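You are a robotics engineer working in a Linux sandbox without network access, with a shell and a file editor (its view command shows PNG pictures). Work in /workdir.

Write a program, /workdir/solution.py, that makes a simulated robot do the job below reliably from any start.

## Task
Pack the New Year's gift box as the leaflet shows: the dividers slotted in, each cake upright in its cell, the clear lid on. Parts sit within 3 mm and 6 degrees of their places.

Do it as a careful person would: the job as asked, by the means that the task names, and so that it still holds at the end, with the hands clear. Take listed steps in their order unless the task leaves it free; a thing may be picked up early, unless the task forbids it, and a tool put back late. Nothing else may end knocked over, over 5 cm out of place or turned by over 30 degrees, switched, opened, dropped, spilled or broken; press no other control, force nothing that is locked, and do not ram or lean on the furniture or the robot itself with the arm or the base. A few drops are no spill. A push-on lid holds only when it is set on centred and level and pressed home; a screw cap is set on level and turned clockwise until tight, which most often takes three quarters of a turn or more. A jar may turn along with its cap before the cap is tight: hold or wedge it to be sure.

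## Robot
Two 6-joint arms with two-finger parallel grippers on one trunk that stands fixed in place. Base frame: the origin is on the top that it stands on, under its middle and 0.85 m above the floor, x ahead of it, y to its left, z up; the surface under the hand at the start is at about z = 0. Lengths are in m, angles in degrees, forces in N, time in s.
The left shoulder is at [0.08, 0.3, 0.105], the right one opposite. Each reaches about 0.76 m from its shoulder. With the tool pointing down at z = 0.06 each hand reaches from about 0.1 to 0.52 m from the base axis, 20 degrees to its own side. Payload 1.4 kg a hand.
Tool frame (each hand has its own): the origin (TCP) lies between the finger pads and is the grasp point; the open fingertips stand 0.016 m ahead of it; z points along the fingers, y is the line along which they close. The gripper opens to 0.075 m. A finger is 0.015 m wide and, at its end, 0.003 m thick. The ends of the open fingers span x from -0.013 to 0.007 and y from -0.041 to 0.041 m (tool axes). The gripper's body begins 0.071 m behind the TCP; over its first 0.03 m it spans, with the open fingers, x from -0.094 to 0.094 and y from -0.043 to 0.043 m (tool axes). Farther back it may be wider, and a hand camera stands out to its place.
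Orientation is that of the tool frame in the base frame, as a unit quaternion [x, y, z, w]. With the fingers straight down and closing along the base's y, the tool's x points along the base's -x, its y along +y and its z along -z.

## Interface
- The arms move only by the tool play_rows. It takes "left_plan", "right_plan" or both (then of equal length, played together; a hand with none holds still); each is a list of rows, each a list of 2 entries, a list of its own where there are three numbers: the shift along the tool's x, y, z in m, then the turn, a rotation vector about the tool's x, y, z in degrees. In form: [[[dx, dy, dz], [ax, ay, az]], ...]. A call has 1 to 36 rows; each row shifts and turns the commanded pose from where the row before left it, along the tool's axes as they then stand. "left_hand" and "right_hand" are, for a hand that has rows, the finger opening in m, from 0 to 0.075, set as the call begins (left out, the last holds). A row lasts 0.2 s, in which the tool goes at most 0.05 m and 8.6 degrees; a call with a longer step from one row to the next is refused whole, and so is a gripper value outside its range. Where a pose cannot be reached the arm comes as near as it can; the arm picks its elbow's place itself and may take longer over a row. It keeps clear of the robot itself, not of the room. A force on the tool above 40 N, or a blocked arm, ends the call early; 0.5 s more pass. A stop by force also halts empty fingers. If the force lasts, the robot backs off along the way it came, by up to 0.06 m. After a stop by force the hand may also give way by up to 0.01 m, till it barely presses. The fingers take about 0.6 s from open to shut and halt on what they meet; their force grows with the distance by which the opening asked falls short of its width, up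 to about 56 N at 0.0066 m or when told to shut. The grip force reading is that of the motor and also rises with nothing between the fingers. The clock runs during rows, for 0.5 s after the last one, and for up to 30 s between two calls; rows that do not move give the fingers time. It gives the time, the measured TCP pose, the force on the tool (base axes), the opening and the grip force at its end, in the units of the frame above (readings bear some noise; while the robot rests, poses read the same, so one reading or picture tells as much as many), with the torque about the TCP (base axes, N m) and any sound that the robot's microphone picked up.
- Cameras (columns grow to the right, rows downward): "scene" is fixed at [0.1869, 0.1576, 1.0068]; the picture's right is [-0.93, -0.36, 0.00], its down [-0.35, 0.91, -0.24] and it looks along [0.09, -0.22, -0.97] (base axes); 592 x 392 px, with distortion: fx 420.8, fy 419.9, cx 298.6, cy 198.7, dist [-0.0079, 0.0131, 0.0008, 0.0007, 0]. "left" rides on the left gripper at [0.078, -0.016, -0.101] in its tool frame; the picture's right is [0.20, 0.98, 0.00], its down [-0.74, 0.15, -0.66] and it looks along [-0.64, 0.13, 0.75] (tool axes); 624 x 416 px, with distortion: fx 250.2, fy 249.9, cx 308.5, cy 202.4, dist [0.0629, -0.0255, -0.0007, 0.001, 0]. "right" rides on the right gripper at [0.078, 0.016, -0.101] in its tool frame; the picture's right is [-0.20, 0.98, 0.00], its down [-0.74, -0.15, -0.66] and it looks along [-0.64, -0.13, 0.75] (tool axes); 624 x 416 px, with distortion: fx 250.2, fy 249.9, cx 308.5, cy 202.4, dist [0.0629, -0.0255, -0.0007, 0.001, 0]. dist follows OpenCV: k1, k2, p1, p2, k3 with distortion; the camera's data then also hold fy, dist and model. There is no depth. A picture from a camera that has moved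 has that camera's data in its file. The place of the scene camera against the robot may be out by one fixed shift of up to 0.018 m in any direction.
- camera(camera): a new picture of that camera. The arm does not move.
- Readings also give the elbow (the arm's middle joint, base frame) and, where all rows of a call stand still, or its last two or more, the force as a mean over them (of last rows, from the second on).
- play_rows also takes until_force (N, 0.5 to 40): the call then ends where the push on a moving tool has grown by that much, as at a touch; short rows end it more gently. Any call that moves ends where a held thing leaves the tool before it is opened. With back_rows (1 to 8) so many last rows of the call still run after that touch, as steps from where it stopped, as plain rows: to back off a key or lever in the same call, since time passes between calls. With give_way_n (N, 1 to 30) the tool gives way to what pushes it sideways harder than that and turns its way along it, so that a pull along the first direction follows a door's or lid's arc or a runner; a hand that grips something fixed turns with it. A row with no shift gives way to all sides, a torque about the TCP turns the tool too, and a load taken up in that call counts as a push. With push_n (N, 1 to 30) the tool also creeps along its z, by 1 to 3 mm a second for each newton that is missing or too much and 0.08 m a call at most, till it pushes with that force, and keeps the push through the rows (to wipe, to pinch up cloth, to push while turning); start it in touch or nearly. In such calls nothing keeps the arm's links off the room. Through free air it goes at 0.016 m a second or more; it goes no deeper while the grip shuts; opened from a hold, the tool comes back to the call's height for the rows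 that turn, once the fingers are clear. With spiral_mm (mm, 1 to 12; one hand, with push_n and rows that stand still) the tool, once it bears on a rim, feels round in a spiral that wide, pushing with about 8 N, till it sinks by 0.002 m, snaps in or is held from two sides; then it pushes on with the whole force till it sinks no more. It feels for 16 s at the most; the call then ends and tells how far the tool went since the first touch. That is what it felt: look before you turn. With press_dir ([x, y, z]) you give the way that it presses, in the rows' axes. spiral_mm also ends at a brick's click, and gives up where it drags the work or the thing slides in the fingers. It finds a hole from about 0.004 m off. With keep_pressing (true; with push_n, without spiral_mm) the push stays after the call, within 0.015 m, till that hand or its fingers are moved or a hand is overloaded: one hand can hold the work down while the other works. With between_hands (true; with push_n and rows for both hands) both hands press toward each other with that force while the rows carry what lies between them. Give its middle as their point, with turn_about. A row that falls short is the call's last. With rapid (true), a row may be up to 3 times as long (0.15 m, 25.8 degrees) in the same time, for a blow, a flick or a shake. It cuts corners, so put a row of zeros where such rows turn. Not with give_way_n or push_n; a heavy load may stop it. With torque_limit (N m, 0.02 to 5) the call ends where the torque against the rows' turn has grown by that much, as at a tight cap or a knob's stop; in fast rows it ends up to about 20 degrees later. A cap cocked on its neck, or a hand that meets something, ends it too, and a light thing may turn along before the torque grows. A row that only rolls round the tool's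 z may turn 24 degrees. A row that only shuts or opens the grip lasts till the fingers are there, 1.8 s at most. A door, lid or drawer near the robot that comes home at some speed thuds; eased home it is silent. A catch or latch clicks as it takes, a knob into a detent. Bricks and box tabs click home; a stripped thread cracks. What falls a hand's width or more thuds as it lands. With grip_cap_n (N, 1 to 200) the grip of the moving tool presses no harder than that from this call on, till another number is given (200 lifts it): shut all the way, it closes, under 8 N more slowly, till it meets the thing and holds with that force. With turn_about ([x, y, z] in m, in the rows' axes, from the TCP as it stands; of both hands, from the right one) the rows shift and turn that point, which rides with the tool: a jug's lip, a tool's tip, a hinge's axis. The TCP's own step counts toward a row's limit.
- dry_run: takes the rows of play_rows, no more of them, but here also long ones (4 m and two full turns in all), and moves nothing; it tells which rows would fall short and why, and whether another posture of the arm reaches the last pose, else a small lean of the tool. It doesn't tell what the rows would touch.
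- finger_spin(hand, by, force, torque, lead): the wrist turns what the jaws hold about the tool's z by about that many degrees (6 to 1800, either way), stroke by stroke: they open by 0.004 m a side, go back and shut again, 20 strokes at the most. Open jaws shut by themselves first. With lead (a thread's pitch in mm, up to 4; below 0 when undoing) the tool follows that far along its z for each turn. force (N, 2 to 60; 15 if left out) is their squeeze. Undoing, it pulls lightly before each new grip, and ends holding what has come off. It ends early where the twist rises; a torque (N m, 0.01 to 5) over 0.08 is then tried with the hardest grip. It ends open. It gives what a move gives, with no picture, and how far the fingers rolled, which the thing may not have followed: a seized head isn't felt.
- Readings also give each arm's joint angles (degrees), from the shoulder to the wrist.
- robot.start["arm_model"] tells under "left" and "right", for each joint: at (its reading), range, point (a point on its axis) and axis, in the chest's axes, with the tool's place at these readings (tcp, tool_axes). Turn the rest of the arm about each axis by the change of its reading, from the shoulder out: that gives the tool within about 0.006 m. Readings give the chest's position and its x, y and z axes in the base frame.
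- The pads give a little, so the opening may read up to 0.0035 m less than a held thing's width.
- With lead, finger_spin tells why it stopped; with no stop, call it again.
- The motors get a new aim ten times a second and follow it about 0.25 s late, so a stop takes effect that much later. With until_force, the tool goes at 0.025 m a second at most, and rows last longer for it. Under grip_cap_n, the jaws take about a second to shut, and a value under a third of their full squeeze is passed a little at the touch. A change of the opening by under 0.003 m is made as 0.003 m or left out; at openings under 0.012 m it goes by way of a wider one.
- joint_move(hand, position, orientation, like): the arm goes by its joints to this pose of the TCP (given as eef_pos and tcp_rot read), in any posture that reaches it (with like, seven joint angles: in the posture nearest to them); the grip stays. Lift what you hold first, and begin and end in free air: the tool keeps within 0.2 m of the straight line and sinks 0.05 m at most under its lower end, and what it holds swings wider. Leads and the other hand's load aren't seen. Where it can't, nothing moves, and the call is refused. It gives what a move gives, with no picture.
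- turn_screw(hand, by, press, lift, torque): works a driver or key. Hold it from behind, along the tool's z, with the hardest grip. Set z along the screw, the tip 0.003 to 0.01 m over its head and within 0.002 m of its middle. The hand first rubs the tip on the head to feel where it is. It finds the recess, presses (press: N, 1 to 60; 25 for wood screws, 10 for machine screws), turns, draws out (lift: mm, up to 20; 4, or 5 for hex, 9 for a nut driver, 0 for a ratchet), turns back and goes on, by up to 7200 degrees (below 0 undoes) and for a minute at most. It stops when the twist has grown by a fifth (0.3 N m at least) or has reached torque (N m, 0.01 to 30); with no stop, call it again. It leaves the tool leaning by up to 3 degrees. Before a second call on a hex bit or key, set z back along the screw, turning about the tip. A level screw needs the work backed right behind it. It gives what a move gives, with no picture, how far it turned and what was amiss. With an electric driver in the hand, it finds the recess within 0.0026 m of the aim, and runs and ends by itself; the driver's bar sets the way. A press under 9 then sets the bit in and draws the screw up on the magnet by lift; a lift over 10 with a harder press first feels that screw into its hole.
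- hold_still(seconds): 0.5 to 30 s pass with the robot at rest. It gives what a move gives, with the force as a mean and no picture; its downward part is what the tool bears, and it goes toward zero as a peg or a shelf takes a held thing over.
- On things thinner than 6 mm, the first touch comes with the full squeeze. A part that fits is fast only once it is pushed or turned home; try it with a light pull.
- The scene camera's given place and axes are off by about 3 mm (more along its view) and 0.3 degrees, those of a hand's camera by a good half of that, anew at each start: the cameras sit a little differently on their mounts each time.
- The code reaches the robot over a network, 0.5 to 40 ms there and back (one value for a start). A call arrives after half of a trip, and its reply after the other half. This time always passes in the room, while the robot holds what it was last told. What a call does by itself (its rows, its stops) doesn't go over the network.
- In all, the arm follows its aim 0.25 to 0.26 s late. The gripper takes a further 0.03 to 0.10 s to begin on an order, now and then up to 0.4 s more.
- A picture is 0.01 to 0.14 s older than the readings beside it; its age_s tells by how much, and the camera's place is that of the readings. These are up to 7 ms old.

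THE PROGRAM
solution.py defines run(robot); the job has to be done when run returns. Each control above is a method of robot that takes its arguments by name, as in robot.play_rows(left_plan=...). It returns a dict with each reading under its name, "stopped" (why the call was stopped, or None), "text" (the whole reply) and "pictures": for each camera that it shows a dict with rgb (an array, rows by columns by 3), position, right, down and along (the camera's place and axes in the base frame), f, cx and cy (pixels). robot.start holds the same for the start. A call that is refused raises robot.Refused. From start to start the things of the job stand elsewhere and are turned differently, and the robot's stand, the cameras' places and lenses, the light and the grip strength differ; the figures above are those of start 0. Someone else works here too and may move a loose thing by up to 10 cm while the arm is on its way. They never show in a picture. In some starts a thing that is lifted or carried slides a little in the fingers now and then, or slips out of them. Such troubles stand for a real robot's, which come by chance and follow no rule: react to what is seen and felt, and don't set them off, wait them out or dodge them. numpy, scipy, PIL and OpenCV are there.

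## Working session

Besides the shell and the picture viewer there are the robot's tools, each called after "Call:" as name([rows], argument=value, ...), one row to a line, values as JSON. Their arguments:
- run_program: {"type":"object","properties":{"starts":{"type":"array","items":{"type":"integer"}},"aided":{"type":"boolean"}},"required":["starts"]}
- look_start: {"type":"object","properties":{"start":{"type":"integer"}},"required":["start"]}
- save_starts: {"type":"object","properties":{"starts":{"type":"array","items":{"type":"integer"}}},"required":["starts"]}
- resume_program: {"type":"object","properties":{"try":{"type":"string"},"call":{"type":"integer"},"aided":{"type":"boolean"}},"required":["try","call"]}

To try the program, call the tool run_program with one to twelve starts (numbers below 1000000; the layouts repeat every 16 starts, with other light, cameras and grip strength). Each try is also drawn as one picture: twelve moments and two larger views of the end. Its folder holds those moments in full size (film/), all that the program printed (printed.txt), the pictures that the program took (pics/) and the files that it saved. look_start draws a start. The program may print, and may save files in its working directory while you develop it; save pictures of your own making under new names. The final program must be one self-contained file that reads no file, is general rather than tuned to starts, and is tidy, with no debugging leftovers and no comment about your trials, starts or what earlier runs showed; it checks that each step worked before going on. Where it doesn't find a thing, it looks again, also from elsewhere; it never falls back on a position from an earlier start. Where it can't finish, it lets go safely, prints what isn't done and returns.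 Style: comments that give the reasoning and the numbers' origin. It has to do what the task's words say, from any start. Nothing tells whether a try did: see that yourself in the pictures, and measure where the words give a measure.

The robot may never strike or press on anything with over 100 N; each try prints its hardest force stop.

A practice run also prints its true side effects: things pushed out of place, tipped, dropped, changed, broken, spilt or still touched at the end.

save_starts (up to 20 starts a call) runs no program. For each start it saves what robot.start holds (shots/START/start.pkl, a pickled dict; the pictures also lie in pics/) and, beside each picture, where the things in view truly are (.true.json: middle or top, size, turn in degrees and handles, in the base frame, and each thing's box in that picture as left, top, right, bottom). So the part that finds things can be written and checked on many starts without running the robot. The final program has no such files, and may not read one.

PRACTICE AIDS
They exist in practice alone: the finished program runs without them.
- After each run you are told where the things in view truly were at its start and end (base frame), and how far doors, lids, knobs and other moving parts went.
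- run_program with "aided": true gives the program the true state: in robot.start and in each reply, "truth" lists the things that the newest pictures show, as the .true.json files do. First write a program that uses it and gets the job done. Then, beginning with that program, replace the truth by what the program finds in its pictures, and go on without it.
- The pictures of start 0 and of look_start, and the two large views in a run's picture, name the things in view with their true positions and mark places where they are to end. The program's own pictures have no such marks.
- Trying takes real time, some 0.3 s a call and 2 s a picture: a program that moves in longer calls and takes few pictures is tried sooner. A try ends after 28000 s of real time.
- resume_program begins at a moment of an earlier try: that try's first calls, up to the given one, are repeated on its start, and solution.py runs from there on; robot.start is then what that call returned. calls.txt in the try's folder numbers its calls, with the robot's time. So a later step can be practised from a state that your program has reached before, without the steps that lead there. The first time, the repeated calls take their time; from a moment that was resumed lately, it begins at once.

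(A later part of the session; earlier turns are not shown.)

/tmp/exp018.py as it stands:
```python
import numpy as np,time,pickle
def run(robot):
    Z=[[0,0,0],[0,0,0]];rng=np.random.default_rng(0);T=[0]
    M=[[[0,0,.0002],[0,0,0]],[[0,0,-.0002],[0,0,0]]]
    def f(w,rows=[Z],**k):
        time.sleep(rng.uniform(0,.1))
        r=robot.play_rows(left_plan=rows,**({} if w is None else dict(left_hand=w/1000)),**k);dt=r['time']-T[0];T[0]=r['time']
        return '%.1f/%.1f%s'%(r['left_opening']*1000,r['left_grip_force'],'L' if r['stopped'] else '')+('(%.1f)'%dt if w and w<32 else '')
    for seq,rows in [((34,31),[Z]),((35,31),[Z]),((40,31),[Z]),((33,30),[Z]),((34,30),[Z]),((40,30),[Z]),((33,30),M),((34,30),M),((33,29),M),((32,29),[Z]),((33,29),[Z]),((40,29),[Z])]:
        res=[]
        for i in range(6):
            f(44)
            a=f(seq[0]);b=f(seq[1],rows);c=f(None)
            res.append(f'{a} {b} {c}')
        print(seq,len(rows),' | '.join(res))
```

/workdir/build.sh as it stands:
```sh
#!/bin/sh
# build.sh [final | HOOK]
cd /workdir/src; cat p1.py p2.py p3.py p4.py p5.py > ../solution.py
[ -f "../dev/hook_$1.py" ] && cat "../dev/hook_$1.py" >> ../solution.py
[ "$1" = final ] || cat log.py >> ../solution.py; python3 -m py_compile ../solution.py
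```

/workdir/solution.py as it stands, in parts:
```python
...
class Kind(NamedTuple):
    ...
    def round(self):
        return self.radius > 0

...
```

```bash
cd /workdir && sed -n 1,420p src/p5.py
```

```text
# ---------------------------------------------------------------- the job

PADS = (0, 0, 11)  # tool frame: the part of the fingers that takes hold
TIPS = np.array([(7, 0, 16), (-7, 0, 14)])  # the corners of their ends
# The gripper's body, as the robot's description bounds it.
BODY = np.array([(x, y, -71) for x in (-94, -47, 0, 47, 94) for y in (-43, 0, 43)], float)
LEANS = (0, 8, 16, 24, 32)


def hand_pose(point, yaw, lean):
    """The tool with its pads at point, the fingers leaning toward the direction yaw."""
    return upright(point, yaw) @ rigid(turn=(0, 180 - lean, 0)) @ inverse(rigid(PADS))


def hold_of(kind, twist, lean):
    """The tool in the part's frame.  Leaning lowers the tips' near corner, so rise."""
    return hand_pose(np.add(kind.grip, (0, 0, lean / 12)), twist, lean)


class Move(NamedTuple):
    """How one arm takes a thing, at the pose start, to the pose goal."""
    cost: float
    arm: Arm
    thing: Thing
    hold: np.ndarray
    start: np.ndarray
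    goal: np.ndarray


class Job:
    def __init__(self, robot):
        self.robot = robot
        self.arms = [Arm(robot, "right"), Arm(robot, "left")]
        self.box, self.loose, self.packed = None, [], []
        self.load = None  # the thing in hand
        self.gripped = None  # its shape between the fingers
        self.seat = self.held = None  # its pose in the tool frame: as gripped, as last seen
        self.busy, self.calibrated = list(self.arms), []
        self.eye = Picture(robot.start["pictures"]["scene"]).pose[:3, 3]
        self.swung = False  # whether the parked arms must swing out of the picture

    # -- getting about

    def clear(self, pose, opening, ignore=(), gap=9):
        """Whether the hand and its load keep gap away from everything at this pose."""
        for arm in self.arms:
            # The robot won't bring a hand's camera within about 90 of an arm's foot.
            offset = (pose @ arm.mount)[:3, 3] - arm.pivots[0] * (1, 1, 0)
            if np.linalg.norm(offset[:2]) < 100 and offset[2] < 210:
                return False
        points = [BODY, *hand_pieces(opening)[:4]]
        if self.load:
            foot = self.load.kind.foot
            rim = np.vstack([foot] + [dots(a, b, 12) for a, b in zip(foot, np.roll(foot, 1, 0))])
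            points.append(moved(self.held, rim))
        points = moved(pose, np.vstack(points))
        x, y, z = moved(inverse(self.box.pose), points).T
        # Behind the tray leans the leaflet, at 65 degrees; left of it stands the
        # scale, 70 above it; on the right lie flat packets.
        if np.any((x > 268 + 0.47 * z) | (y > TRAY_HIGH[1] + 20) & (z < 70 + gap)
                  | (y < TRAY_LOW[1] - 10) & (z < 35 + gap)):
            return False
        return not any(np.any((thing.distance(points) < gap) & (z < thing.kind.height + gap))
                       for thing in [self.box] + self.loose if thing not in (*ignore, self.load))

    def travel(self, arm, goal, opening=None):
        """Go to goal, or above it: at the lowest level that passes over everything."""
        for other in self.busy:
            if other is not arm:
                self.park(other)
        self.busy = [arm]
        start, gape = arm.pose, max(arm.opening, opening or 0)
        count = 2 + int(np.linalg.norm(six_of(inverse(start) @ goal) * (1, 1, 1, 2, 2, 2)) / 10)
        lowest = min(start[2, 3], goal[2, 3])
        if self.load:
            # Whatever may have been moved meanwhile, only the lid's bow is over 45 high.
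            lowest = max(lowest, (upright((0, 0, TRAY + 50)) @ inverse(self.held))[2, 3])
        for level in np.arange(lowest, 170, 6):
            ends = [raised(pose, max(0, level - pose[2, 3])) for pose in (start, goal)]
            first, last = (arm.solve(pose)[0] for pose in ends)
            if all(self.clear(arm.true_pose(angles)[0], gape)
                   for angles in np.linspace(first, last, count)):
                break
        if ends[0][2, 3] > start[2, 3] + 2:
            arm.go(ends[0], pace=20)
        arm.get_in_step()
        arm.go(ends[1], pace=25 if self.load else 40, opening=opening)

    def park(self, arm):
        """Draw the arm back beside the tray, out of the other's way and of the picture."""
        outward, foot = np.sign(arm.pivots[0, 1]), arm.pivots[0] * (1, 1, 0)
        # Folded, it stays over its own foot.  If the scene camera stands behind
        # it, it also has to swing out and stretch, to take its elbow out of the view.
        stops = [(20, 200), (70, 300)] if self.swung and outward * self.eye[1] > 0 else [(20, 200)]
        goals = [upright(foot, outward * turn) @ hand_pose((reach, 0, 140), 0, 0) for turn, reach in stops]
        if np.linalg.norm(arm.pose[:3, 3] - goals[-1][:3, 3]) > 30:
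            if arm.pose[2, 3] < 110:
                arm.go(raised(arm.pose, 115 - arm.pose[2, 3]), pace=25)
            arm.get_in_step()
            arm.go(*goals, opening=WIDE)
        arm.in_step = False  # a halt of the other arm resets this one's command too
        self.busy = [other for other in self.busy if other is not arm]

    # -- looking

    def in_box(self, pose):
        return self.box.distance(pose[:3, 3]) == 0

    def overviews(self):
        """Pictures of the whole tray: from the scene camera, then from each hand."""
        for self.swung in (self.swung, True):
            for arm in self.arms:
                self.park(arm)
            yield Picture(self.robot.camera(camera="scene")["pictures"]["scene"])
        for arm in self.arms if self.box else ():
            middle = moved(self.box.pose, np.r_[(TRAY_LOW + TRAY_HIGH) / 2, 0])
            turned = upright(arm.pivots[0] * (1, 1, 0), arm.bearing(middle))
            self.calibrate(arm)
            self.travel(arm, turned @ hand_pose((330, 0, 190), 0, 25), WIDE)
            yield self.look(arm)

    def survey(self, kind):
        """Find the loose parts: all of them if possible, and at least one of this kind."""
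        astray = [thing for thing in self.loose if self.in_box(thing.pose) and thing not in self.packed]
        due = [kind for kind, _ in STEPS[len(self.packed):]]
        for number, picture in enumerate(self.overviews()):
            view = TopView(picture)
            if not self.calibrated:
                self.box = view.box() or self.box
            if self.box is None:
                continue
            found = astray + view.loose_things(self.box, due)
            # A hand sees only a part of the tray.
            self.loose = found + [thing for thing in self.loose if number > 1 and thing.kind is not kind
                                  and not any(other.distance(thing.place) < 15 for other in found)]
            if len(self.loose) >= len(due) or number and any(thing.kind is kind for thing in found):
                return
        raise Unfinished(f"no {kind.name} is to be seen" if self.box else "the box is not to be seen")

    def look(self, arm):
        """Take a picture from the hand, and correct the arm by the box if it shows."""
        picture = arm.picture()
        things = [(thing.kind.shape, inverse(arm.camera) @ thing.pose)
                  for thing in self.packed if thing.kind.round]
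        if self.load:
            things.append((self.gripped, inverse(arm.mount) @ self.held))
        pieces = [piece for shape, pose in things for piece in shape.seen_from(pose)]
        picture.box_seen = arm.sight(picture, BOX, self.box.pose, picture.covering(pieces, 4))
        picture.pose = arm.camera
        return picture

    def calibrate(self, arm):
        """Look at the box from several sides, so that the arm learns its errors."""
        seen, bearing = 0, arm.bearing(self.box.place)
        for turn, height in ((0, 125), (40, 100), (-40, 100), (0, 90), (20, 140), (-20, 140)):
            if arm in self.calibrated:
                return
            # From afar the hand leans, or it would neither reach the box nor see it.
            for short, lean in ((-20, 0), (0, 0), (20, 0), (20, 12), (20, 24), (50, 24), (80, 32), (120, 40)):
                place = moved(upright(self.box.place, bearing + turn), (-short, 0, height))
                goal = hand_pose(place, bearing + turn, lean)
                if arm.elbow_bend(goal) > 40:
                    self.travel(arm, goal, WIDE)
                    picture = self.look(arm)
                    arm.place_camera(picture)
                    seen += picture.box_seen
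                    break
            if seen == 3:
                self.calibrated.append(arm)
        if arm not in self.calibrated:
            raise Unfinished(f"the {arm.side} hand's camera does not make out the box")

    def screen(self, arm, picture, thing, pose):
        """A mask of where a thing at pose has no outline to be seen."""
        eye, place = arm.camera[:3, 3], pose[:3, 3]
        walls = [(shape, self.box.pose @ where) for shape, where in WALLS]
        pieces = []
        for shape, where in walls + [(other.kind.shape, other.pose)
                                     for other in self.loose + self.packed if other is not thing]:
            eye_at, thing_at = moved(inverse(where), [eye, place])
            if shape.colour in ("box", "gold"):
                in_front = eye_at[1] * thing_at[1] < 0
            else:
                in_front = eye_at[:2] @ thing_at[:2] < 0
            # Where things of one colour overlap, there is no edge between them.
            if in_front or shape.colour == thing.kind.shape.colour:
                pieces += shape.seen_from(inverse(arm.camera) @ where)
        return picture.covering(pieces)

    def follow(self, arm, thing, doubt):
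        """Look at a standing thing and note where it is; False if it isn't there."""
        picture = self.look(arm)
        height = TRAY + FLOOR * self.in_box(thing.pose)
        level = raised(thing.pose, height - thing.place[2])
        guess, slope = arm.expect(level)
        before = slope @ arm.covariance @ slope.T + spread(doubt, doubt, 0.5, 0.3, 0.3, doubt / 3)
        fit = Fit(picture, thing.kind.shape, guess, before, self.screen(arm, picture, thing, level))
        if fit.good(20, 0.45):
            turn = 0 if thing.kind.round else fit.change[5]
            thing.pose = upright(moved(level, fit.change[:3]), yaw_of(level) + turn)
        return fit.good(20, 0.45)

    def follow_load(self, arm):
        """Look at the load and note how it sits in the fingers; False if it isn't made out."""
        picture = self.look(arm)
        screen = self.screen(arm, picture, self.load, arm.pose @ self.held)
        pads = inverse(self.seat) @ rigid(PADS)
        _, slope = slopes(lambda six: six_of(pads @ nudge(six) @ inverse(pads)), np.zeros(6))
        # It can slide and pivot in the pads' plane; a card can do nothing else.
        loose = 0.2 if self.load.kind in (LONG, SHORT) else 1
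        firm, slid = (Fit(picture, self.gripped, inverse(arm.mount) @ self.seat,
                          slope @ spread(play, loose, play, loose, 1.3 * play, loose) @ slope.T, screen)
                      for play in (0.8, 5))
        # The freer fit scatters by about 1 mm and 1 degree: a slide is well beyond that.
        slide = np.linalg.solve(slope, slid.change)
        beyond = np.linalg.norm(slide[:3]) > 3 or abs(slide[4]) > (4 if self.load.kind.round else 2.5)
        if beyond and slid.good(25, 0.65) and slid.share > firm.share + 0.2:
            self.seat = self.held = arm.mount @ slid.pose
        elif firm.good(15, 0.5):
            self.held = arm.mount @ firm.pose
        else:
            return False
        return True

    # -- planning

    def stance(self, arm, thing, hold, pose):
        """The easiest way to hold a thing at pose's place: (cost, its pose), or None.

        The robot's aim scatters the more in the joints, the straighter the elbow
        is, so a straight elbow costs; over the box twice as much as elsewhere.
        """
        in_box = self.in_box(pose)
        bearing = arm.bearing(pose[:3, 3]) - yaw_of(hold) - 180
        if thing.kind.round:
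            yaws = bearing + np.array([0, 25, -25, 50, -50, 75, -75])
        else:
            yaws = yaw_of(pose) + np.array([0, 180])
        for turn, yaw in sorted((abs(wrapped(yaw - bearing)), yaw) for yaw in yaws):
            turned = upright(pose[:3, 3], yaw)
            if self.clear(turned @ hold, thing.kind.gape, [thing] + [self.box] * int(in_box), 4):
                bend = arm.elbow_bend(turned @ hold)
                if bend and arm.elbow_bend(raised(turned @ hold, 45), 3) > 30:
                    return turn / 20 + (1 + in_box) * (max(0, 80 - bend) / 10) ** 2, turned
                if thing.kind.round:
                    break
        return None

    def plan(self, things, goal):
        """The easiest Move of one of these things to goal, or None."""
        kind, moves = things[0].kind, []
        twists = (0, 20, -20, 40, -40, 60, -60) if kind is LID else (0,)
        for arm, twist, lean in product(self.arms, twists, LEANS):
            hold = hold_of(kind, twist, lean)
            end = self.stance(arm, things[0], hold, goal)
            for thing in things if end else ():
                start = self.stance(arm, thing, hold, thing.pose)
                if start:
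                    cost = (start[0] + end[0] + (lean / 14) ** 2 + (arm not in self.busy)
                            + np.linalg.norm(thing.place - goal[:3, 3]) / 200)
                    moves.append(Move(cost, arm, thing, hold, start[1], end[1]))
        return min(moves, key=lambda move: move.cost, default=None)

    def free_places(self, kind):
        """Bare places on the tray for a kind of thing, those between the arms first."""
        (x0, y0), (x1, y1) = TRAY_LOW + 45, TRAY_HIGH - 45
        places = moved(self.box.pose, np.mgrid[x0:x1:15, y0:y1:15, :1].reshape(3, -1).T)
        room = np.min([thing.distance(places) for thing in [self.box] + self.loose], 0)
        places = places[room > 48]
        reach = [np.linalg.norm(places[:, :2] - arm.pivots[0, :2], axis=1) for arm in self.arms]
        return places[np.argsort(np.max(reach, 0))]

    def choose(self, things, goal):
        """The next Move: to goal, or to a place from which the other arm does better."""
        best = self.plan(things, goal)
        least = best.cost if best else np.inf
        if least > RELAY_COST and things[0].kind.round:
            for place in self.free_places(things[0].kind)[:1]:
                between = Thing(things[0].kind, upright(place))
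                first, second = self.plan(things, between.pose), self.plan([between], goal)
                if first and second and first.cost + second.cost + RELAY_COST < least:
                    return first
        return best

    # -- handling

    def take(self, move):
        """Grasp a thing.  False if it isn't where it was, or isn't held."""
        arm, thing, kind = move.arm, move.thing, move.thing.kind
        thing.pose = move.start
        # Between its neighbours in the box, a cake leaves 6 mm a side for the fingers.
        gape = min(kind.gape, 41) if kind.round and self.in_box(thing.pose) else kind.gape
        over = kind.height - kind.grip[2] + 5  # the lift that brings the tips level with its top
        self.travel(arm, raised(thing.pose @ move.hold, over + 22), WIDE)
        if not self.follow(arm, thing, 7):
            return False
        arm.go(raised(thing.pose @ move.hold, over + 6), pace=15, opening=gape)
        for lift in (over + 6, 0):
            for _ in range(4):
                if not self.follow(arm, thing, 2):
                    return False
                goal = raised(thing.pose @ move.hold, lift)
                pads = moved(arm.pose, PADS)
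                shift = moved(goal, PADS) - pads
                turn = six_of(goal @ inverse(arm.pose))[3:]
                level = abs(shift[2]) < (4 if lift else 1.5) and abs(turn[:2]).max() < 2.5
                if level and np.linalg.norm(shift[:2]) < (3 if lift else 1.8) and abs(turn[2]) < 2:
                    break
                if level:
                    arm.trim(pads, shift, turn[2])
                else:
                    arm.go(goal, pace=10)
            if lift:
                arm.go(thing.pose @ move.hold, pace=10)
        if not self.close_on(arm, kind):
            return False
        # A cup cake, 31.5 wide at the pads, is squeezed narrower from top to foot.
        self.gripped = kind.shape.squeezed(arm.opening / 31.5) if kind in (GREEN, PINK) else kind.shape
        # The pads have drawn the thing into their middle plane.
        self.load, self.held = thing, inverse(arm.pose) @ thing.pose
        self.seat = self.held = rigid(moved(self.held, kind.grip) * (0, -1, 0)) @ self.held
        return True

    def close_on(self, arm, kind):
        """Close the fingers with the kind's force; False if they don't meet its width."""
        if not kind.round:
            arm.set_fingers(0, kind.force)
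            return abs(arm.opening - kind.width) < 8
        # The cap on the force is passed by far at the touch, so a cake is
        # pinched instead, a little deeper each time, until the force is there.
        opening = kind.width
        for _ in range(6):
            arm.pinch(opening)
            if arm.squeeze > 0.65 * kind.force:
                return arm.opening < 36
            opening = min(opening, arm.opening) - kind.give * (kind.force - arm.squeeze)
        return False

    def aim(self, arm, goal, tolerance, below, above):
        """Bring the load's foot to goal, looking again after each step."""
        kind = self.load.kind
        for attempt in range(9):
            self.follow_load(arm)
            pose = arm.pose @ self.held
            off = moved(inverse(goal) @ pose, kind.foot) - kind.foot
            turn = six_of(goal @ inverse(pose))[3:]
            level = -below < off[:, 2].min() and off[:, 2].max() < above and abs(turn[:2]).max() < 3.5
            miss = np.linalg.norm(off[:, :2].mean(0)) if kind.round else abs(off[:, :2]).max()
            if level and miss < tolerance * (1 + attempt / 10):
                return True
            if level and miss < 5:
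                arm.trim(pose[:3, 3], goal[:3, 3] - pose[:3, 3], turn[2] * (not kind.round))
            else:
                arm.go(goal @ inverse(self.held), pace=12)
        return False

    def carry(self, arm, *poses, **how):
        """Move the load through these poses."""
        arm.go(*(pose @ inverse(self.held) for pose in poses), **how)

    def lower(self, arm, *poses, slack):
        """Lower the load through poses; False if a corner of it stays slack above the last."""
        self.carry(arm, *poses, pace=5, touching=True)
        self.follow_load(arm)
        return moved(inverse(poses[-1]) @ arm.pose @ self.held, self.load.kind.foot)[:, 2].max() < slack

    def slot_in(self, arm, goal):
        """Put a divider into its grooves.  The box's rim is 22 above its floor."""
        if self.load.kind is SHORT:
            entered = (self.aim(arm, raised(goal, 34), 1.1, 4.5, 6)
                       and self.lower(arm, raised(goal, 12), slack=7))
        else:
            # Its lower corners are square, with 1 mm to spare, and the grooves
            # are 3.5 deep.  So the near corner goes in first, halfway out of its
            # groove, and is drawn against the wall while the far one follows.
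            def tilted(along, height, tilt):
                return goal @ rigid((along - 87, 0, height), (0, -tilt, 0)) @ rigid((87, 0, 0))

            entered = (self.aim(arm, tilted(0.8, 29, 5), 1.0, 4, 6)
                       and self.lower(arm, tilted(0.8, 14.5, 5), slack=5.5)
                       and self.lower(arm, tilted(-3.5, 14, 5), tilted(-3.5, 11, 0), slack=8))
        return entered and self.lower(arm, raised(goal, -3), slack=6.5)

    def cover(self, arm, goal):
        """Put the lid on."""
        return (self.aim(arm, raised(goal, 45), 2.5, 4.5, 6)
                and self.lower(arm, raised(goal, 32), slack=8)
                and self.aim(arm, raised(goal, 32), 1.1, 4, 5)
                and self.lower(arm, raised(goal, 14), slack=7)
                and self.lower(arm, raised(goal, 3), slack=6)
                and self.aim(arm, raised(goal, 2), 1.3, 4, 4)
                and self.lower(arm, raised(goal, -3), slack=5.5))

    def set_in(self, arm, goal):
        """Stand a cake in its cell."""
        if not (self.aim(arm, raised(goal, 34), 2, 5, 6) and self.lower(arm, raised(goal, 16), slack=6)):
            return False
        # Fingers that open against the dividers, 27 high, take the box up with
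        # them.  So the tips stay above those, even if the cake has to drop by 4.
        tips = moved(inverse(self.held), TIPS)[:, 2].min()
        goal = raised(goal, np.clip(29.5 - tips, 1.5, 4))
        self.carry(arm, goal, pace=6, touching=True)
        return self.aim(arm, goal, 1.2, 2.2, 2.5)

    def set_down(self, arm, goal):
        """Stand the load on the tray."""
        return self.lower(arm, raised(goal, 10), raised(goal, -1), slack=7)

    def put(self, arm, goal):
        """Lift the load and set it down at goal.  False if it was lost, or wouldn't go in."""
        kind = self.load.kind
        way = self.cover if kind is LID else self.set_in if kind.round else self.slot_in
        if not self.in_box(goal):
            way = self.set_down
        for attempt in range(6):
            if attempt: print("put again", kind.name)
            try:
                start = arm.pose @ self.held
                top = max(TRAY + 30, start[2, 3] + 10, (goal[2, 3] + 42) * self.in_box(start))
                self.carry(arm, raised(start, (top - start[2, 3]) / 2), raised(start, top - start[2, 3]),
```

```bash
cd /workdir && sed -n '421,$p' src/p5.py; cat src/log.py
```

```text
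                           pace=10, touching=True)
                self.follow_load(arm)
                self.travel(arm, raised(goal, 45 if kind is LID else 36) @ inverse(self.held))
                if way(arm, goal):
                    self.load.pose = goal
                    return True
            except Halted as reason:
                print("halted", kind.name, str(reason)[:75], arm.opening, arm.squeeze)
                if arm.squeeze < 0.5:
                    return False
        raise Unfinished(f"the {kind.name} does not go into its place")

    def let_go(self, arm):
        """Open by 4 or 5 mm a side, which the next cake leaves room for, and rise."""
        self.load = None
        arm.set_fingers(max(arm.opening + 9, 14))
        start = arm.pose
        arm.go(raised(start, 15), raised(start, 30), pace=10)

    def sits(self, arm, thing, goal):
        """Whether a thing that was just let go is seen at goal."""
        misses = [np.zeros(2)]
        for lift in (0, 35):
            if lift:
                arm.go(raised(arm.pose, lift), pace=20)
            if self.follow(arm, thing, 1.5):
                misses.append((thing.place - goal[:3, 3])[:2])
                if np.linalg.norm(misses[-1]) < 2:
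                    break
        print(thing.kind.name, *[m.round(1) for m in misses[1:]])
        return np.linalg.norm(np.mean(misses, 0)) < 2

    def step(self, kind, slot):
        goal = self.box.pose @ slot
        for attempt in range(8):
            if attempt or self.packed:
                self.survey(kind)
            things = [thing for thing in self.loose if thing.kind is kind]
            move = self.choose([thing for thing in things if self.in_box(thing.pose)] or things, goal)
            if move is None:
                raise Unfinished(f"no arm can bring a {kind.name} to its place")
            self.calibrate(move.arm)
            try:
                done = self.take(move) and self.put(move.arm, move.goal)
            except Halted as reason:
                print("halted in take", kind.name, reason)
                done = False
            if not done:
                print("failed", kind.name, bool(self.load))
            self.let_go(move.arm)
            if done and self.in_box(move.goal) and self.sits(move.arm, move.thing, goal):
                self.packed.append(move.thing)
                return
        raise Unfinished(f"a {kind.name} could not be packed")


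RELAY_COST = 10


def run(robot):
    job = Job(robot)
    try:
        job.survey(LONG)
        for kind, slot in STEPS:
            job.step(kind, slot)
        for arm in job.arms:
            job.park(arm)
    except (Unfinished, Halted) as reason:
        print("Not done:", reason)


# ================= DEV LOGGING (not part of the final program)
import pickle as _pk, traceback as _tb
_LOG=[]
def _strip(r):
    r=dict(r)
    if r.get('pictures'): r['pictures']={c:{k:v for k,v in p.items() if k!='rgb'} for c,p in r['pictures'].items()}
    return r
class _Rec:
    def __init__(s,robot): s._r=robot;s.start=robot.start;s.Refused=robot.Refused
    def __getattr__(s,n):
        f=getattr(s._r,n)
        def call(**k):
            r=f(**k);_LOG.append((n,k,_strip(r)));return r
        return call
_run=run
def run(robot):
    try: _run(_Rec(robot))
    except Exception: print(_tb.format_exc()[-1500:])
    _pk.dump((robot.start,_LOG),open('log.pkl','wb'))
```

```bash
cd /workdir && cp solution.py /tmp/exp018.py && ./build.sh && cat dev/pinches.py && python3 dev/pinches.py 016 all | head -120
```

```text
import pickle,glob,sys,numpy as np
for f in sorted(sum([glob.glob(f'/workdir/runs/{a}*/log.pkl') for a in sys.argv[1:]],[])):
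    s,log=pickle.load(open(f,'rb'));prev=s;line='';T=s.get('truth',[])
    for i,(n,k,r) in enumerate(log):
        if isinstance(r,str): continue
        T=r.get('truth',T)
        h=[h for h in('left','right') if h+'_hand' in k and 'grip_cap_n' in k and 0.02<k[h+'_hand']<0.0365]
        if h:
            h=h[0];p=np.array(r[h+'_eef_pos'])
            if not line:
                c=[t for t in T if 'cake' in t['name'] or 'canele' in t['name']]
                t=min(c,key=lambda t:np.linalg.norm(p[:2]-t['centre'][:2])) if c else dict(name='?')
                line=f"{f[14:-8]} {i+1} {h[0]} {t['name'][:6]}"
            line+=" | %.1f>%.1f %.1fN %.2fs%s"%(1000*k[h+'_hand'],1000*r[h+'_opening'],r[h+'_grip_force'],r['time']-prev['time'],' LEFT' if r['stopped'] else '')
        elif line:
            if 'canele' not in line or 'all' in sys.argv: print(line)
            line=''
        if 'time' in r: prev=r
016_start0 119 r green  | 32.7>32.8 0.1N 1.00s | 29.1>29.1 2.6N 1.70s LEFT
016_start0 146 r canele | 32.7>33.0 0.1N 1.00s | 29.1>29.4 1.6N 1.20s | 32.4>32.2 0.2N 1.30s | 28.8>28.6 12.0N 0.70s
016_start0 176 r strawb | 32.7>32.8 0.1N 1.10s | 29.1>29.1 1.6N 0.90s LEFT | 31.7>32.2 0.0N 1.30s | 28.1>28.6 2.5N 0.70s
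016_start0 209 r canele | 32.7>32.5 0.1N 1.00s | 29.1>29.7 0.1N 1.30s | 32.2>32.5 0.0N 0.70s | 28.6>28.8 1.4N 0.70s | 31.9>31.9 0.0N 1.20s | 28.3>28.8 0.2N 1.20s | 31.4>31.9 0.0N 0.80s | 27.8>28.3 2.6N 0.70s
016_start0 247 l canele | 32.7>33.0 0.0N 1.00s | 29.1>29.1 0.5N 1.20s | 32.2>32.2 0.0N 1.30s | 28.7>29.1 0.7N 1.20s | 31.8>32.2 0.0N 1.20s | 28.2>28.6 2.8N 0.70s
016_start0 281 r strawb | 32.7>33.0 0.1N 1.00s | 29.1>29.4 2.0N 1.30s
016_start0 307 r canele | 32.7>33.0 0.1N 1.20s | 29.1>29.1 1.3N 0.70s | 32.4>32.2 0.0N 0.70s | 28.8>28.6 11.6N 0.70s
016_start0 337 r green  | 32.7>33.0 0.1N 1.00s | 29.1>29.4 2.2N 0.70s
016_start19 123 r green  | 32.7>32.7 0.1N 1.10s | 29.1>28.5 3.5N 1.50s LEFT
016_start19 150 r canele | 32.7>33.0 0.0N 1.10s | 29.1>29.4 1.8N 0.70s | 32.5>32.4 0.1N 1.30s | 28.9>28.8 12.2N 1.20s
016_start19 182 r strawb | 32.7>32.7 0.0N 1.20s | 29.1>29.1 2.1N 0.70s
016_start19 210 r canele | 32.7>33.0 0.1N 1.10s | 29.1>29.1 0.9N 1.30s | 32.3>32.1 0.1N 1.20s | 28.7>28.5 11.3N 1.30s
016_start19 244 l canele | 32.7>33.0 0.1N 1.10s | 29.1>29.1 0.0N 1.30s | 32.2>32.1 0.2N 0.70s | 28.6>29.1 0.0N 1.30s | 31.6>32.1 0.0N 1.20s | 28.0>28.5 2.3N 1.30s
016_start19 278 l strawb | 32.7>33.0 0.1N 1.10s | 29.1>29.4 2.5N 1.30s
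016_start19 308 l canele | 32.7>33.0 0.0N 1.20s | 29.1>29.1 0.1N 1.20s | 32.2>32.1 0.1N 0.80s | 28.6>29.1 0.2N 1.20s | 31.7>32.1 0.0N 0.80s | 28.1>28.5 3.0N 1.20s
016_start19 340 r green  | 32.7>33.0 0.1N 1.10s | 29.1>29.4 2.6N 0.70s
016_start2 134 l green  | 32.7>33.0 0.0N 1.10s | 29.1>29.4 3.1N 1.20s
016_start2 164 l canele | 32.7>32.4 0.1N 1.00s | 29.1>29.4 0.0N 1.30s | 32.2>32.4 0.1N 1.20s | 28.6>28.8 1.8N 0.80s | 31.9>31.8 0.0N 0.70s | 28.3>28.2 10.8N 1.20s
016_start2 197 r strawb | 32.7>33.0 0.1N 1.10s | 29.1>29.4 2.2N 0.70s
016_start2 227 r canele | 32.7>33.0 0.0N 1.00s | 29.1>29.1 0.2N 0.80s | 32.2>32.1 0.0N 0.70s | 28.6>29.1 0.0N 1.20s | 31.7>32.1 0.0N 1.30s | 28.1>28.5 2.3N 0.70s
016_start2 257 l canele | 32.7>33.0 0.0N 1.10s | 29.1>29.1 1.3N 1.20s | 32.4>32.1 0.1N 1.30s | 28.8>29.4 1.0N 0.70s | 32.0>32.4 0.1N 1.20s | 28.4>28.8 2.9N 1.30s
016_start2 289 l strawb | 32.7>33.0 0.0N 1.10s | 29.1>29.4 2.9N 1.20s
016_start2 315 l canele | 32.7>33.0 0.0N 1.00s | 29.1>29.1 0.2N 0.80s | 32.2>32.1 0.1N 1.20s | 28.6>28.8 3.4N 1.30s
016_start2 353 r green  | 32.7>33.0 0.1N 1.00s | 29.1>29.7 2.6N 1.30s
016_start5 129 l green  | 32.7>33.0 0.0N 1.00s | 29.1>29.4 2.5N 1.30s
016_start5 157 l canele | 32.7>33.0 0.0N 1.10s | 29.1>29.1 1.3N 1.20s | 32.4>32.2 0.1N 1.30s | 28.8>28.6 12.3N 0.70s
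016_start5 191 r strawb | 32.7>32.5 0.0N 1.00s | 29.1>28.6 3.4N 1.50s LEFT
016_start5 220 l canele | 32.7>33.0 0.1N 1.10s | 29.1>29.1 0.4N 1.30s | 32.2>32.0 0.0N 1.20s | 28.6>29.1 0.2N 1.20s | 31.7>32.0 0.1N 0.70s | 28.1>28.6 2.5N 1.30s
016_start5 250 l canele | 32.7>32.5 0.0N 1.10s | 29.1>29.4 0.1N 0.70s | 32.2>32.5 0.0N 1.20s | 28.6>28.9 1.8N 1.30s | 32.0>32.0 0.1N 1.20s | 28.4>28.6 3.9N 0.80s
016_start5 280 l strawb | 32.7>32.8 0.8N 1.00s | 29.1>28.6 4.3N 0.90s
016_start5 306 l canele | 32.7>33.0 0.0N 1.00s | 29.1>29.1 0.0N 1.30s | 32.2>32.0 0.0N 1.20s | 28.6>29.1 0.0N 1.30s | 31.6>32.0 0.1N 0.70s | 28.0>28.3 2.6N 1.20s
016_start5 346 r green  | 32.7>33.0 0.1N 1.00s | 29.1>29.4 2.7N 1.30s
016_start7 128 l green  | 32.7>33.0 0.0N 1.00s | 29.1>28.4 3.4N 1.60s LEFT
016_start7 155 l canele | 32.7>32.4 0.1N 1.00s | 29.1>29.6 0.1N 1.30s | 32.2>32.4 0.1N 0.70s | 28.6>28.8 1.9N 1.20s | 32.0>31.8 0.1N 1.30s | 28.4>28.8 4.1N 1.20s
016_start7 187 r strawb | 32.7>33.0 0.3N 1.00s | 29.1>28.4 3.4N 1.50s LEFT
016_start7 214 r canele | 32.7>33.0 0.0N 1.00s | 29.1>29.2 1.3N 1.20s | 32.4>32.2 0.0N 0.80s | 28.8>28.4 10.4N 1.20s
016_start7 244 l canele | 32.7>32.8 0.1N 1.00s | 29.1>28.8 0.0N 1.20s | 31.9>31.6 0.0N 1.30s | 28.3>28.8 0.1N 0.70s | 31.3>31.6 0.0N 1.20s | 27.7>28.2 2.2N 1.30s
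016_start7 274 l strawb | 32.7>33.0 0.1N 1.00s | 29.1>28.8 0.0N 1.60s LEFT | 30.3>28.8 0.0N 0.70s | 34.7>34.8 0.1N 1.00s | 30.3>30.8 0.1N 0.70s | 26.7>25.2 2.6N 0.70s LEFT
016_start7 302 l strawb | 34.2>34.2 0.0N 1.00s
016_start7 323 l canele | 32.7>32.2 0.0N 1.00s | 29.1>29.4 0.6N 1.20s | 32.3>32.4 0.1N 1.30s | 28.7>28.8 2.5N 1.20s
016_start7 351 r green  | 32.7>33.0 0.0N 1.00s | 29.1>28.4 3.6N 1.50s LEFT
016_start8 125 l green  | 32.7>33.0 0.1N 1.10s | 29.1>29.4 1.7N 1.30s | 31.8>32.3 0.0N 0.70s | 28.2>28.7 2.3N 0.70s
016_start8 157 l canele | 32.7>32.7 0.1N 1.10s | 29.1>29.7 0.1N 1.20s | 32.2>32.7 0.1N 1.30s | 28.6>29.0 2.1N 0.70s
016_start8 185 r strawb | 32.7>33.0 0.0N 1.10s | 29.1>29.4 1.8N 1.20s | 31.9>32.3 0.1N 1.30s | 28.3>28.7 2.0N 0.70s
016_start8 216 r strawb | 32.7>32.7 0.1N 0.90s | 29.1>29.0 1.9N 1.60s LEFT | 31.8>32.0 0.0N 1.20s | 28.2>28.4 2.5N 1.30s
016_start8 253 l canele | 32.7>33.0 0.0N 1.10s | 29.1>29.0 0.6N 0.70s | 32.2>32.0 0.0N 0.70s | 28.6>28.1 10.9N 1.30s
016_start8 283 l canele | 32.7>33.0 0.0N 1.00s | 29.1>29.0 0.1N 1.30s | 32.1>32.0 0.0N 0.70s | 28.5>29.0 0.1N 1.20s | 31.6>32.0 0.0N 1.30s | 28.0>28.1 1.2N 0.70s | 31.2>31.4 0.0N 1.20s | 27.6>28.1 3.6N 0.70s
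016_start8 317 l strawb | 32.7>33.0 0.3N 5.60s | 29.1>28.4 3.3N 1.40s LEFT
016_start8 344 l canele | 32.7>32.3 0.0N 1.10s | 29.1>29.4 0.1N 1.20s | 32.2>32.3 0.0N 0.70s | 28.6>28.7 1.1N 1.30s | 31.8>31.7 0.0N 0.70s | 28.2>28.7 0.6N 0.70s | 31.4>31.7 0.2N 1.20s | 27.8>28.1 2.9N 1.30s
016_start8 384 r green  | 32.7>32.7 0.3N 1.10s | 29.1>29.0 0.1N 1.50s LEFT | 30.6>29.0 0.0N 0.70s | 35.0>35.3 0.0N 1.10s | 30.6>30.4 0.1N 1.00s | 27.0>25.1 3.0N 0.70s
```

```bash
cd /workdir && cat /tmp/exp018.py | tail -60; cat runs/018*/printed.txt | head -90
```

```text
import numpy as np,time,pickle
def run(robot):
    Z=[[0,0,0],[0,0,0]];rng=np.random.default_rng(0);T=[0]
    M=[[[0,0,.0002],[0,0,0]],[[0,0,-.0002],[0,0,0]]]
    def f(w,rows=[Z],**k):
        time.sleep(rng.uniform(0,.1))
        r=robot.play_rows(left_plan=rows,**({} if w is None else dict(left_hand=w/1000)),**k);dt=r['time']-T[0];T[0]=r['time']
        return '%.1f/%.1f%s'%(r['left_opening']*1000,r['left_grip_force'],'L' if r['stopped'] else '')+('(%.1f)'%dt if w and w<32 else '')
    for seq,rows in [((34,31),[Z]),((35,31),[Z]),((40,31),[Z]),((33,30),[Z]),((34,30),[Z]),((40,30),[Z]),((33,30),M),((34,30),M),((33,29),M),((32,29),[Z]),((33,29),[Z]),((40,29),[Z])]:
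        res=[]
        for i in range(6):
            f(44)
            a=f(seq[0]);b=f(seq[1],rows);c=f(None)
            res.append(f'{a} {b} {c}')
        print(seq,len(rows),' | '.join(res))
(34, 31) 1 34.0/0.1 29.4/2.7L(1.4) 29.4/2.2 | 34.4/0.0 29.6/2.4(1.3) 29.6/2.8 | 33.6/0.0 30.8/1.2L(1.0) 30.8/1.7 | 33.8/0.0 31.0/0.9L(1.1) 31.0/1.2 | 34.0/0.0 30.0/2.0L(0.8) 30.0/1.9 | 34.0/0.1 29.6/2.5L(1.0) 29.6/2.2
(35, 31) 1 35.6/0.1 29.8/1.9L(1.2) 29.8/2.6 | 34.8/0.0 31.0/1.0L(1.1) 31.0/1.3 | 35.0/0.1 29.6/2.4L(1.0) 29.6/2.8 | 35.6/0.1 30.8/1.5L(1.0) 30.8/1.0 | 34.8/0.0 31.0/1.4L(1.1) 31.0/1.4 | 35.0/0.0 29.6/2.6L(0.9) 29.8/2.2
(40, 31) 1 39.8/0.1 31.0/1.6(0.8) 31.0/1.3L | 40.0/0.0 29.8/2.6L(0.9) 29.8/2.3 | 39.8/0.0 31.0/1.8L(1.2) 31.0/1.8 | 40.0/0.0 29.6/2.1L(1.0) 29.6/2.4 | 39.6/0.1 30.8/1.4L(1.1) 30.8/1.7 | 39.8/0.2 31.0/1.5L(1.2) 31.0/1.2
(33, 30) 1 33.0/0.1 29.6/2.2L(1.0) 29.6/2.3 | 32.6/0.7 29.2/3.0L(1.0) 29.2/3.0 | 33.2/0.1 29.6/2.6L(1.0) 29.6/2.4 | 33.6/0.1 28.8/3.4L(1.0) 28.8/3.7 | 32.8/0.3 28.4/3.2L(0.8) 28.6/3.4 | 32.6/0.1 29.2/3.2L(0.9) 29.2/2.6
(34, 30) 1 34.2/0.1 29.6/2.6L(1.1) 29.6/2.7 | 33.6/0.0 30.0/1.8L(1.6) 30.0/1.4 | 34.0/0.1 29.6/1.9L(1.0) 29.6/3.1 | 34.4/0.0 29.6/2.5L(1.0) 29.6/2.3 | 33.6/0.0 30.0/2.0L(1.4) 30.0/2.6 | 34.0/0.0 29.4/2.7L(1.0) 29.4/2.8
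(40, 30) 1 40.4/0.1 29.2/2.9L(1.1) 29.2/2.5 | 40.2/0.2 29.6/0.1L(1.1) 29.6/0.1 | 39.6/0.0 29.8/0.6(0.9) 29.8/0.4 | 39.8/0.0 29.8/0.2(1.0) 29.8/0.3 | 39.8/0.0 29.8/0.0(1.0) 29.8/0.6 | 39.8/0.1 29.8/0.0(1.2) 29.8/0.0
(33, 30) 2 32.8/0.1 29.8/0.0(1.0) 29.8/0.1 | 32.8/0.0 29.8/0.1(0.9) 29.8/0.0 | 32.8/0.0 29.8/0.1(1.0) 29.8/0.1 | 32.8/0.1 29.8/0.1(1.0) 29.8/0.0 | 32.8/0.0 29.8/0.1(0.9) 29.8/0.1 | 32.8/0.1 29.8/0.0(0.9) 29.8/0.1
(34, 30) 2 33.8/0.0 29.8/0.1(1.0) 29.8/0.1 | 33.8/0.0 29.8/0.0(1.0) 29.8/0.1 | 33.8/0.0 29.8/0.0(1.0) 29.8/0.0 | 33.8/0.1 29.8/0.1(0.9) 29.8/0.1 | 33.8/0.0 29.8/0.1(1.0) 29.8/0.1 | 33.8/0.1 29.8/0.1(0.9) 29.8/0.0
(33, 29) 2 32.8/0.0 29.0/0.6(1.0) 29.0/0.9 | 33.0/0.0 29.2/0.6(1.0) 29.2/0.3 | 33.2/0.1 29.2/0.9(1.0) 29.2/0.3 | 33.2/0.1 27.2/1.9(1.0) 30.0/0.1 | 33.2/0.0 29.2/0.3(0.9) 29.2/0.6 | 33.2/0.0 28.8/0.7(1.8) 28.8/0.9
(32, 29) 1 31.6/0.0 28.8/1.1(0.8) 28.8/0.9 | 31.8/0.1 29.0/1.2(1.3) 29.0/1.3 | 32.0/0.0 29.2/0.2(0.8) 29.2/0.3 | 32.0/0.0 29.2/0.3(1.3) 29.2/0.1 | 32.0/0.0 29.2/0.0(0.7) 29.2/0.0 | 32.0/0.0 29.2/0.1(0.8) 29.2/0.0
(33, 29) 1 33.2/0.1 29.2/0.1(1.0) 29.2/0.0 | 33.2/0.1 29.2/0.0(1.0) 29.2/0.1 | 33.2/0.1 29.2/0.0(0.7) 29.2/0.0 | 33.2/0.1 29.2/0.0(0.9) 29.2/0.1 | 33.2/0.0 29.2/0.0(0.9) 29.2/0.1 | 33.2/0.1 29.2/0.0(0.8) 29.2/0.0
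(40, 29) 1 40.0/0.1 29.2/0.1(0.9) 29.2/0.0 | 40.0/0.0 29.2/0.0(1.0) 29.2/0.1 | 40.0/0.1 29.2/0.1(1.0) 29.2/0.0 | 40.0/0.0 29.2/0.1(1.4) 29.2/0.0 | 40.0/0.0 29.2/0.0(1.1) 29.2/0.1 | 40.0/0.0 29.2/0.1(1.0) 29.2/0.1
```

```bash
cd /workdir && cat > dev/exp_pinch.py <<'EOF'
import numpy as np,time,pickle
CONF=__CONF__
def run(robot):
    Z=[[0,0,0],[0,0,0]];rng=np.random.default_rng(__SEED__);T=[0]
    def f(w,rows=[Z],**k):
        time.sleep(rng.uniform(0,.1))
        r=robot.play_rows(left_plan=rows,**({} if w is None else dict(left_hand=w/1000)),**k);dt=r['time']-T[0];T[0]=r['time']
        return '%.1f/%.1f%s'%(r['left_opening']*1000,r['left_grip_force'],'L' if r['stopped'] else '')+('(%.1f)'%dt if w is not None and w<32 else '')
    for a,b,cap,n in CONF:
        res=[]
        for i in range(n):
            f(44,grip_cap_n=200)
            f(a);y=f(b,grip_cap_n=cap);c=f(None)
            res.append(f'{y} {c}')
        print((a,b,cap),' | '.join(res))
EOF
cat > dev/mkexp.sh <<'EOF'
#!/bin/sh
sed "s/__CONF__/$1/; s/__SEED__/${2:-0}/" /workdir/dev/exp_pinch.py > /workdir/solution.py
EOF
chmod +x dev/mkexp.sh; dev/mkexp.sh "[(34,31,1,8),(34,30,1,8),(33,29,1,10),(33,29,2,10),(33,29,3,10),(40,29,3,8),(40,27,3,6)]"; head -3 solution.py
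```

```text
import numpy as np,time,pickle
CONF=[(34,31,1,8),(34,30,1,8),(33,29,1,10),(33,29,2,10),(33,29,3,10),(40,29,3,8),(40,27,3,6)]
def run(robot):
```

Call:
resume_program(try="016_start7", call=127)

```text
start 7: the program ran to its end; ended at 439 s after 240 calls; force stops 0; side effects: gb cake0 broken; picture: runs/019_start7/film.png
truly, at the start (base frame, m): long divider middle [0.447, -0.179, 0.025], turned -98.0 degrees; short divider middle [0.416, -0.175, 0.025], turned -98.0 degrees; short divider middle [0.384, -0.17, 0.025], turned -98.0 degrees; short divider middle [0.352, -0.166, 0.025], turned -98.0 degrees; green tea cake middle [0.272, 0.123, 0.03], turned -8.0 degrees; canele middle [0.408, 0.169, 0.03], turned -8.0 degrees; strawberry cake middle [0.492, -0.22, 0.03], turned -8.0 degrees; canele middle [0.344, 0.177, 0.03], turned -8.0 degrees; canele middle [0.399, 0.106, 0.03], turned -8.0 degrees; strawberry cake middle [0.281, 0.186, 0.03], turned -8.0 degrees; canele middle [0.336, 0.115, 0.03], turned -8.0 degrees; green tea cake middle [0.503, -0.141, 0.03], turned -8.0 degrees; gift box lid middle [0.501, 0.056, 0.044], turned -98.0 degrees; shop scale tare button middle [0.439, 0.301, 0.064], slid to -0.0 (shut 0.0, open 0.002); rusk pouch middle [0.313, -0.363, 0.011], turned -100.0 degrees; shop scale middle [0.59, 0.342, 0.21], turned -98.0 degrees
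truly, at the end (base frame, m): long divider middle [0.27, -0.141, 0.03], turned -98.0 degrees; short divider middle [0.264, -0.185, 0.03], turned 172.0 degrees; short divider middle [0.27, -0.141, 0.03], turned 173.0 degrees; short divider middle [0.276, -0.098, 0.03], turned 172.0 degrees; green tea cake middle [0.271, 0.125, 0.03], turned 5.0 degrees; canele middle [0.408, 0.169, 0.03], turned -8.0 degrees; strawberry cake middle [0.492, -0.22, 0.03], turned -8.0 degrees; canele middle [0.344, 0.177, 0.03], turned -8.0 degrees; canele middle [0.399, 0.106, 0.03], turned -8.0 degrees; strawberry cake middle [0.281, 0.186, 0.03], turned -8.0 degrees; canele middle [0.336, 0.115, 0.03], turned -8.0 degrees; green tea cake middle [0.503, -0.141, 0.03], turned -8.0 degrees; gift box lid middle [0.502, 0.056, 0.044], turned -98.0 degrees; rusk pouch middle [0.297, -0.476, 0.011], turned -95.0 degrees; gift packing tray middle [0.38, -0.054, 0.011], turned -98.0 degrees; sealer time dial middle [0.386, -0.589, 0.03], turned to 0.0 degrees (shut 0.0, open 180.0)
truly, parts that move: shop scale tare button slides from 0 (shut) to 2 (open) mm: -0 at the start, -0 to -0 on the way, -0 at the end; sealer time dial turns from 0 (shut) to 180 (open) degrees: 0 at the start, 0 to 0 on the way, 0 at the end
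(34, 31, 1) 30.4/1.7(1.2) 30.4/1.9 | 31.6/0.8(0.8) 31.6/1.3 | 29.8/2.0(0.8) 29.8/1.8 | 31.2/1.4(0.8) 31.2/0.9 | 30.4/1.7(1.3) 30.4/1.4 | 29.8/2.4(1.3) 29.8/1.9 | 30.2/1.7(1.3) 30.4/1.7 | 31.4/1.1(1.3) 31.4/0.4
(34, 30, 1) 31.6/0.1(1.0) 31.6/0.6 | 30.0/1.7L(1.7) 30.0/1.8 | 30.4/1.6(1.3) 30.4/1.8 | 31.6/1.4(0.9) 31.6/0.8 | 29.8/2.6L(1.2) 29.8/2.4 | 30.4/1.6(1.3) 30.4/1.9 | 31.6/0.7(1.0) 31.6/0.9 | 31.6/0.5(0.7) 31.6/1.0
(33, 29, 1) 28.4/3.7L(1.2) 28.4/3.6 | 30.8/1.0(0.8) 30.8/1.2 | 28.4/3.8L(1.1) 28.4/3.8 | 29.6/2.5(1.0) 29.6/2.2 | 29.2/3.0(1.5) 29.2/2.8 | 29.6/2.2(1.0) 29.6/2.3 | 30.6/1.3(1.6) 30.6/1.2 | 28.2/3.9L(1.1) 28.2/4.0 | 29.6/2.1(0.8) 29.6/2.1 | 26.4/6.5L(1.1) 29.0/0.0
(33, 29, 2) 29.2/0.5(0.8) 29.2/0.1 | 29.2/0.4(0.8) 29.2/0.1 | 29.2/0.6(1.0) 29.2/0.2 | 27.6/1.4(1.0) 27.4/1.0 | 29.4/0.1(0.8) 29.4/0.1 | 29.4/0.1(1.0) 29.4/0.0 | 29.4/0.1(1.0) 29.4/0.1 | 29.4/0.0(0.8) 29.4/0.0 | 29.4/0.1(1.0) 29.4/0.1 | 27.6/2.1(0.8) 27.6/1.5
(33, 29, 3) 28.8/0.2(1.2) 28.8/0.8 | 28.8/0.8(0.7) 28.8/0.7 | 29.0/0.4(1.3) 29.0/0.7 | 29.2/0.4(1.4) 29.2/1.0 | 29.2/0.0(0.8) 29.2/0.6 | 29.2/0.3(0.7) 29.2/0.0 | 29.2/0.0(0.9) 29.2/0.0 | 29.2/0.1(1.0) 29.2/0.0 | 29.2/0.1(0.8) 29.2/0.1 | 29.2/0.0(1.0) 29.2/0.0
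(40, 29, 3) 28.4/0.2(1.1) 28.4/0.0 | 28.4/1.4(1.1) 28.4/0.6 | 27.8/1.4(1.4) 27.6/1.7 | 28.0/1.4(1.3) 27.8/1.1 | 28.0/1.1(1.4) 28.0/0.1 | 28.4/1.0(1.2) 28.4/0.1 | 28.4/0.2(1.4) 28.4/0.2 | 28.6/0.1(1.1) 28.6/0.2
(40, 27, 3) 28.0/1.1(1.3) 24.8/4.3L | 27.4/11.2(1.4) 24.8/4.6L | 26.4/11.4(1.3) 25.0/4.2L | 26.6/10.8(1.3) 26.8/0.0L | 27.8/0.1(1.2) 27.8/0.0 | 27.8/0.0(1.4) 27.8/0.1
```

```bash
cd /workdir && cat > dev/exp_pinch.py <<'EOF'
import numpy as np,time,pickle
CONF=__CONF__
def run(robot):
    Z=[[0,0,0],[0,0,0]];rng=np.random.default_rng(__SEED__);T=[0]
    def f(w,rows=[Z],**k):
        time.sleep(rng.uniform(0,.1))
        r=robot.play_rows(left_plan=rows,**({} if w is None else dict(left_hand=w/1000)),**k);dt=r['time']-T[0];T[0]=r['time']
        return r['left_opening']*1000,r['left_grip_force'],bool(r['stopped']),dt
    for a,b,cap,n in CONF:
        res=[]
        for i in range(n):
            f(44,grip_cap_n=200)
            f(a);y=f(b,grip_cap_n=cap);c=f(None)
            res.append((*y,*c[:2]))
        R=np.array(res);W=R[:,4]+R[:,5]*0.85
        print((a,b,cap),'L %.2f'%R[:,2].mean(),'first',np.percentile(R[:,0],[0,5,25,50,75,100]).round(1),'F',np.percentile(R[:,5],[0,5,25,50,75,100]).round(1),'moved',np.sum(abs(R[:,0]-R[:,4])>.5),'W',[round(float(w.mean()),1) for w in np.array_split(W,8)],'Wmin at',W.argmin())
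EOF
dev/mkexp.sh "[(35,31.5,200,40),(34.6,31,200,120),(34,30.5,200,60)]" 1; head -3 solution.py
```

```text
import numpy as np,time,pickle
CONF=[(35,31.5,200,40),(34.6,31,200,120),(34,30.5,200,60)]
def run(robot):
```

Call:
resume_program(try="016_start7", call=127)

```text
start 7: the program ran to its end; ended at 1050 s after 880 calls; force stops 0; side effects: none; picture: runs/020_start7/film.png
truly, at the start (base frame, m): long divider middle [0.447, -0.179, 0.025], turned -98.0 degrees; short divider middle [0.416, -0.175, 0.025], turned -98.0 degrees; short divider middle [0.384, -0.17, 0.025], turned -98.0 degrees; short divider middle [0.352, -0.166, 0.025], turned -98.0 degrees; green tea cake middle [0.272, 0.123, 0.03], turned -8.0 degrees; canele middle [0.408, 0.169, 0.03], turned -8.0 degrees; strawberry cake middle [0.492, -0.22, 0.03], turned -8.0 degrees; canele middle [0.344, 0.177, 0.03], turned -8.0 degrees; canele middle [0.399, 0.106, 0.03], turned -8.0 degrees; strawberry cake middle [0.281, 0.186, 0.03], turned -8.0 degrees; canele middle [0.336, 0.115, 0.03], turned -8.0 degrees; green tea cake middle [0.503, -0.141, 0.03], turned -8.0 degrees; gift box lid middle [0.501, 0.056, 0.044], turned -98.0 degrees; shop scale tare button middle [0.439, 0.301, 0.064], slid to -0.0 (shut 0.0, open 0.002); rusk pouch middle [0.313, -0.363, 0.011], turned -100.0 degrees; shop scale middle [0.59, 0.342, 0.21], turned -98.0 degrees
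truly, at the end (base frame, m): long divider middle [0.27, -0.141, 0.03], turned -98.0 degrees; short divider middle [0.264, -0.185, 0.03], turned 172.0 degrees; short divider middle [0.27, -0.141, 0.03], turned 173.0 degrees; short divider middle [0.276, -0.098, 0.03], turned 172.0 degrees; green tea cake middle [0.271, 0.125, 0.03], turned 4.0 degrees; canele middle [0.408, 0.169, 0.03], turned -8.0 degrees; strawberry cake middle [0.492, -0.22, 0.03], turned -8.0 degrees; canele middle [0.344, 0.177, 0.03], turned -8.0 degrees; canele middle [0.399, 0.106, 0.03], turned -8.0 degrees; strawberry cake middle [0.281, 0.186, 0.03], turned -8.0 degrees; canele middle [0.336, 0.115, 0.03], turned -8.0 degrees; green tea cake middle [0.503, -0.141, 0.03], turned -8.0 degrees; gift box lid middle [0.502, 0.056, 0.044], turned -98.0 degrees; rusk pouch middle [0.297, -0.476, 0.011], turned -95.0 degrees; gift packing tray middle [0.38, -0.054, 0.011], turned -98.0 degrees; sealer time dial middle [0.386, -0.589, 0.03], turned to 0.0 degrees (shut 0.0, open 180.0)
truly, parts that move: shop scale tare button slides from 0 (shut) to 2 (open) mm: -0 at the start, -0 to -0 on the way, -0 at the end; sealer time dial turns from 0 (shut) to 180 (open) degrees: 0 at the start, 0 to 0 on the way, 0 at the end
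(35, 31.5, 200) L 0.05 first [29.8 30.  31.4 31.4 31.4 32.8] F [0.  0.  0.  0.1 0.2 7.4] moved 1 W [31.7, 31.8, 31.5, 31.4, 31.5, 31.5, 31.5, 31.5] Wmin at 9
(34.6, 31, 200) L 0.00 first [31.4 31.4 31.4 31.4 31.4 31.4] F [0.  0.  0.  0.1 0.1 0.2] moved 0 W [31.4, 31.5, 31.5, 31.5, 31.4, 31.5, 31.4, 31.5] Wmin at 0
(34, 30.5, 200) L 0.00 first [30.  30.2 30.2 30.2 30.2 30.4] F [0.  0.  0.  0.1 0.1 0.4] moved 0 W [30.3, 30.2, 30.3, 30.2, 30.3, 30.3, 30.2, 30.3] Wmin at 3
```

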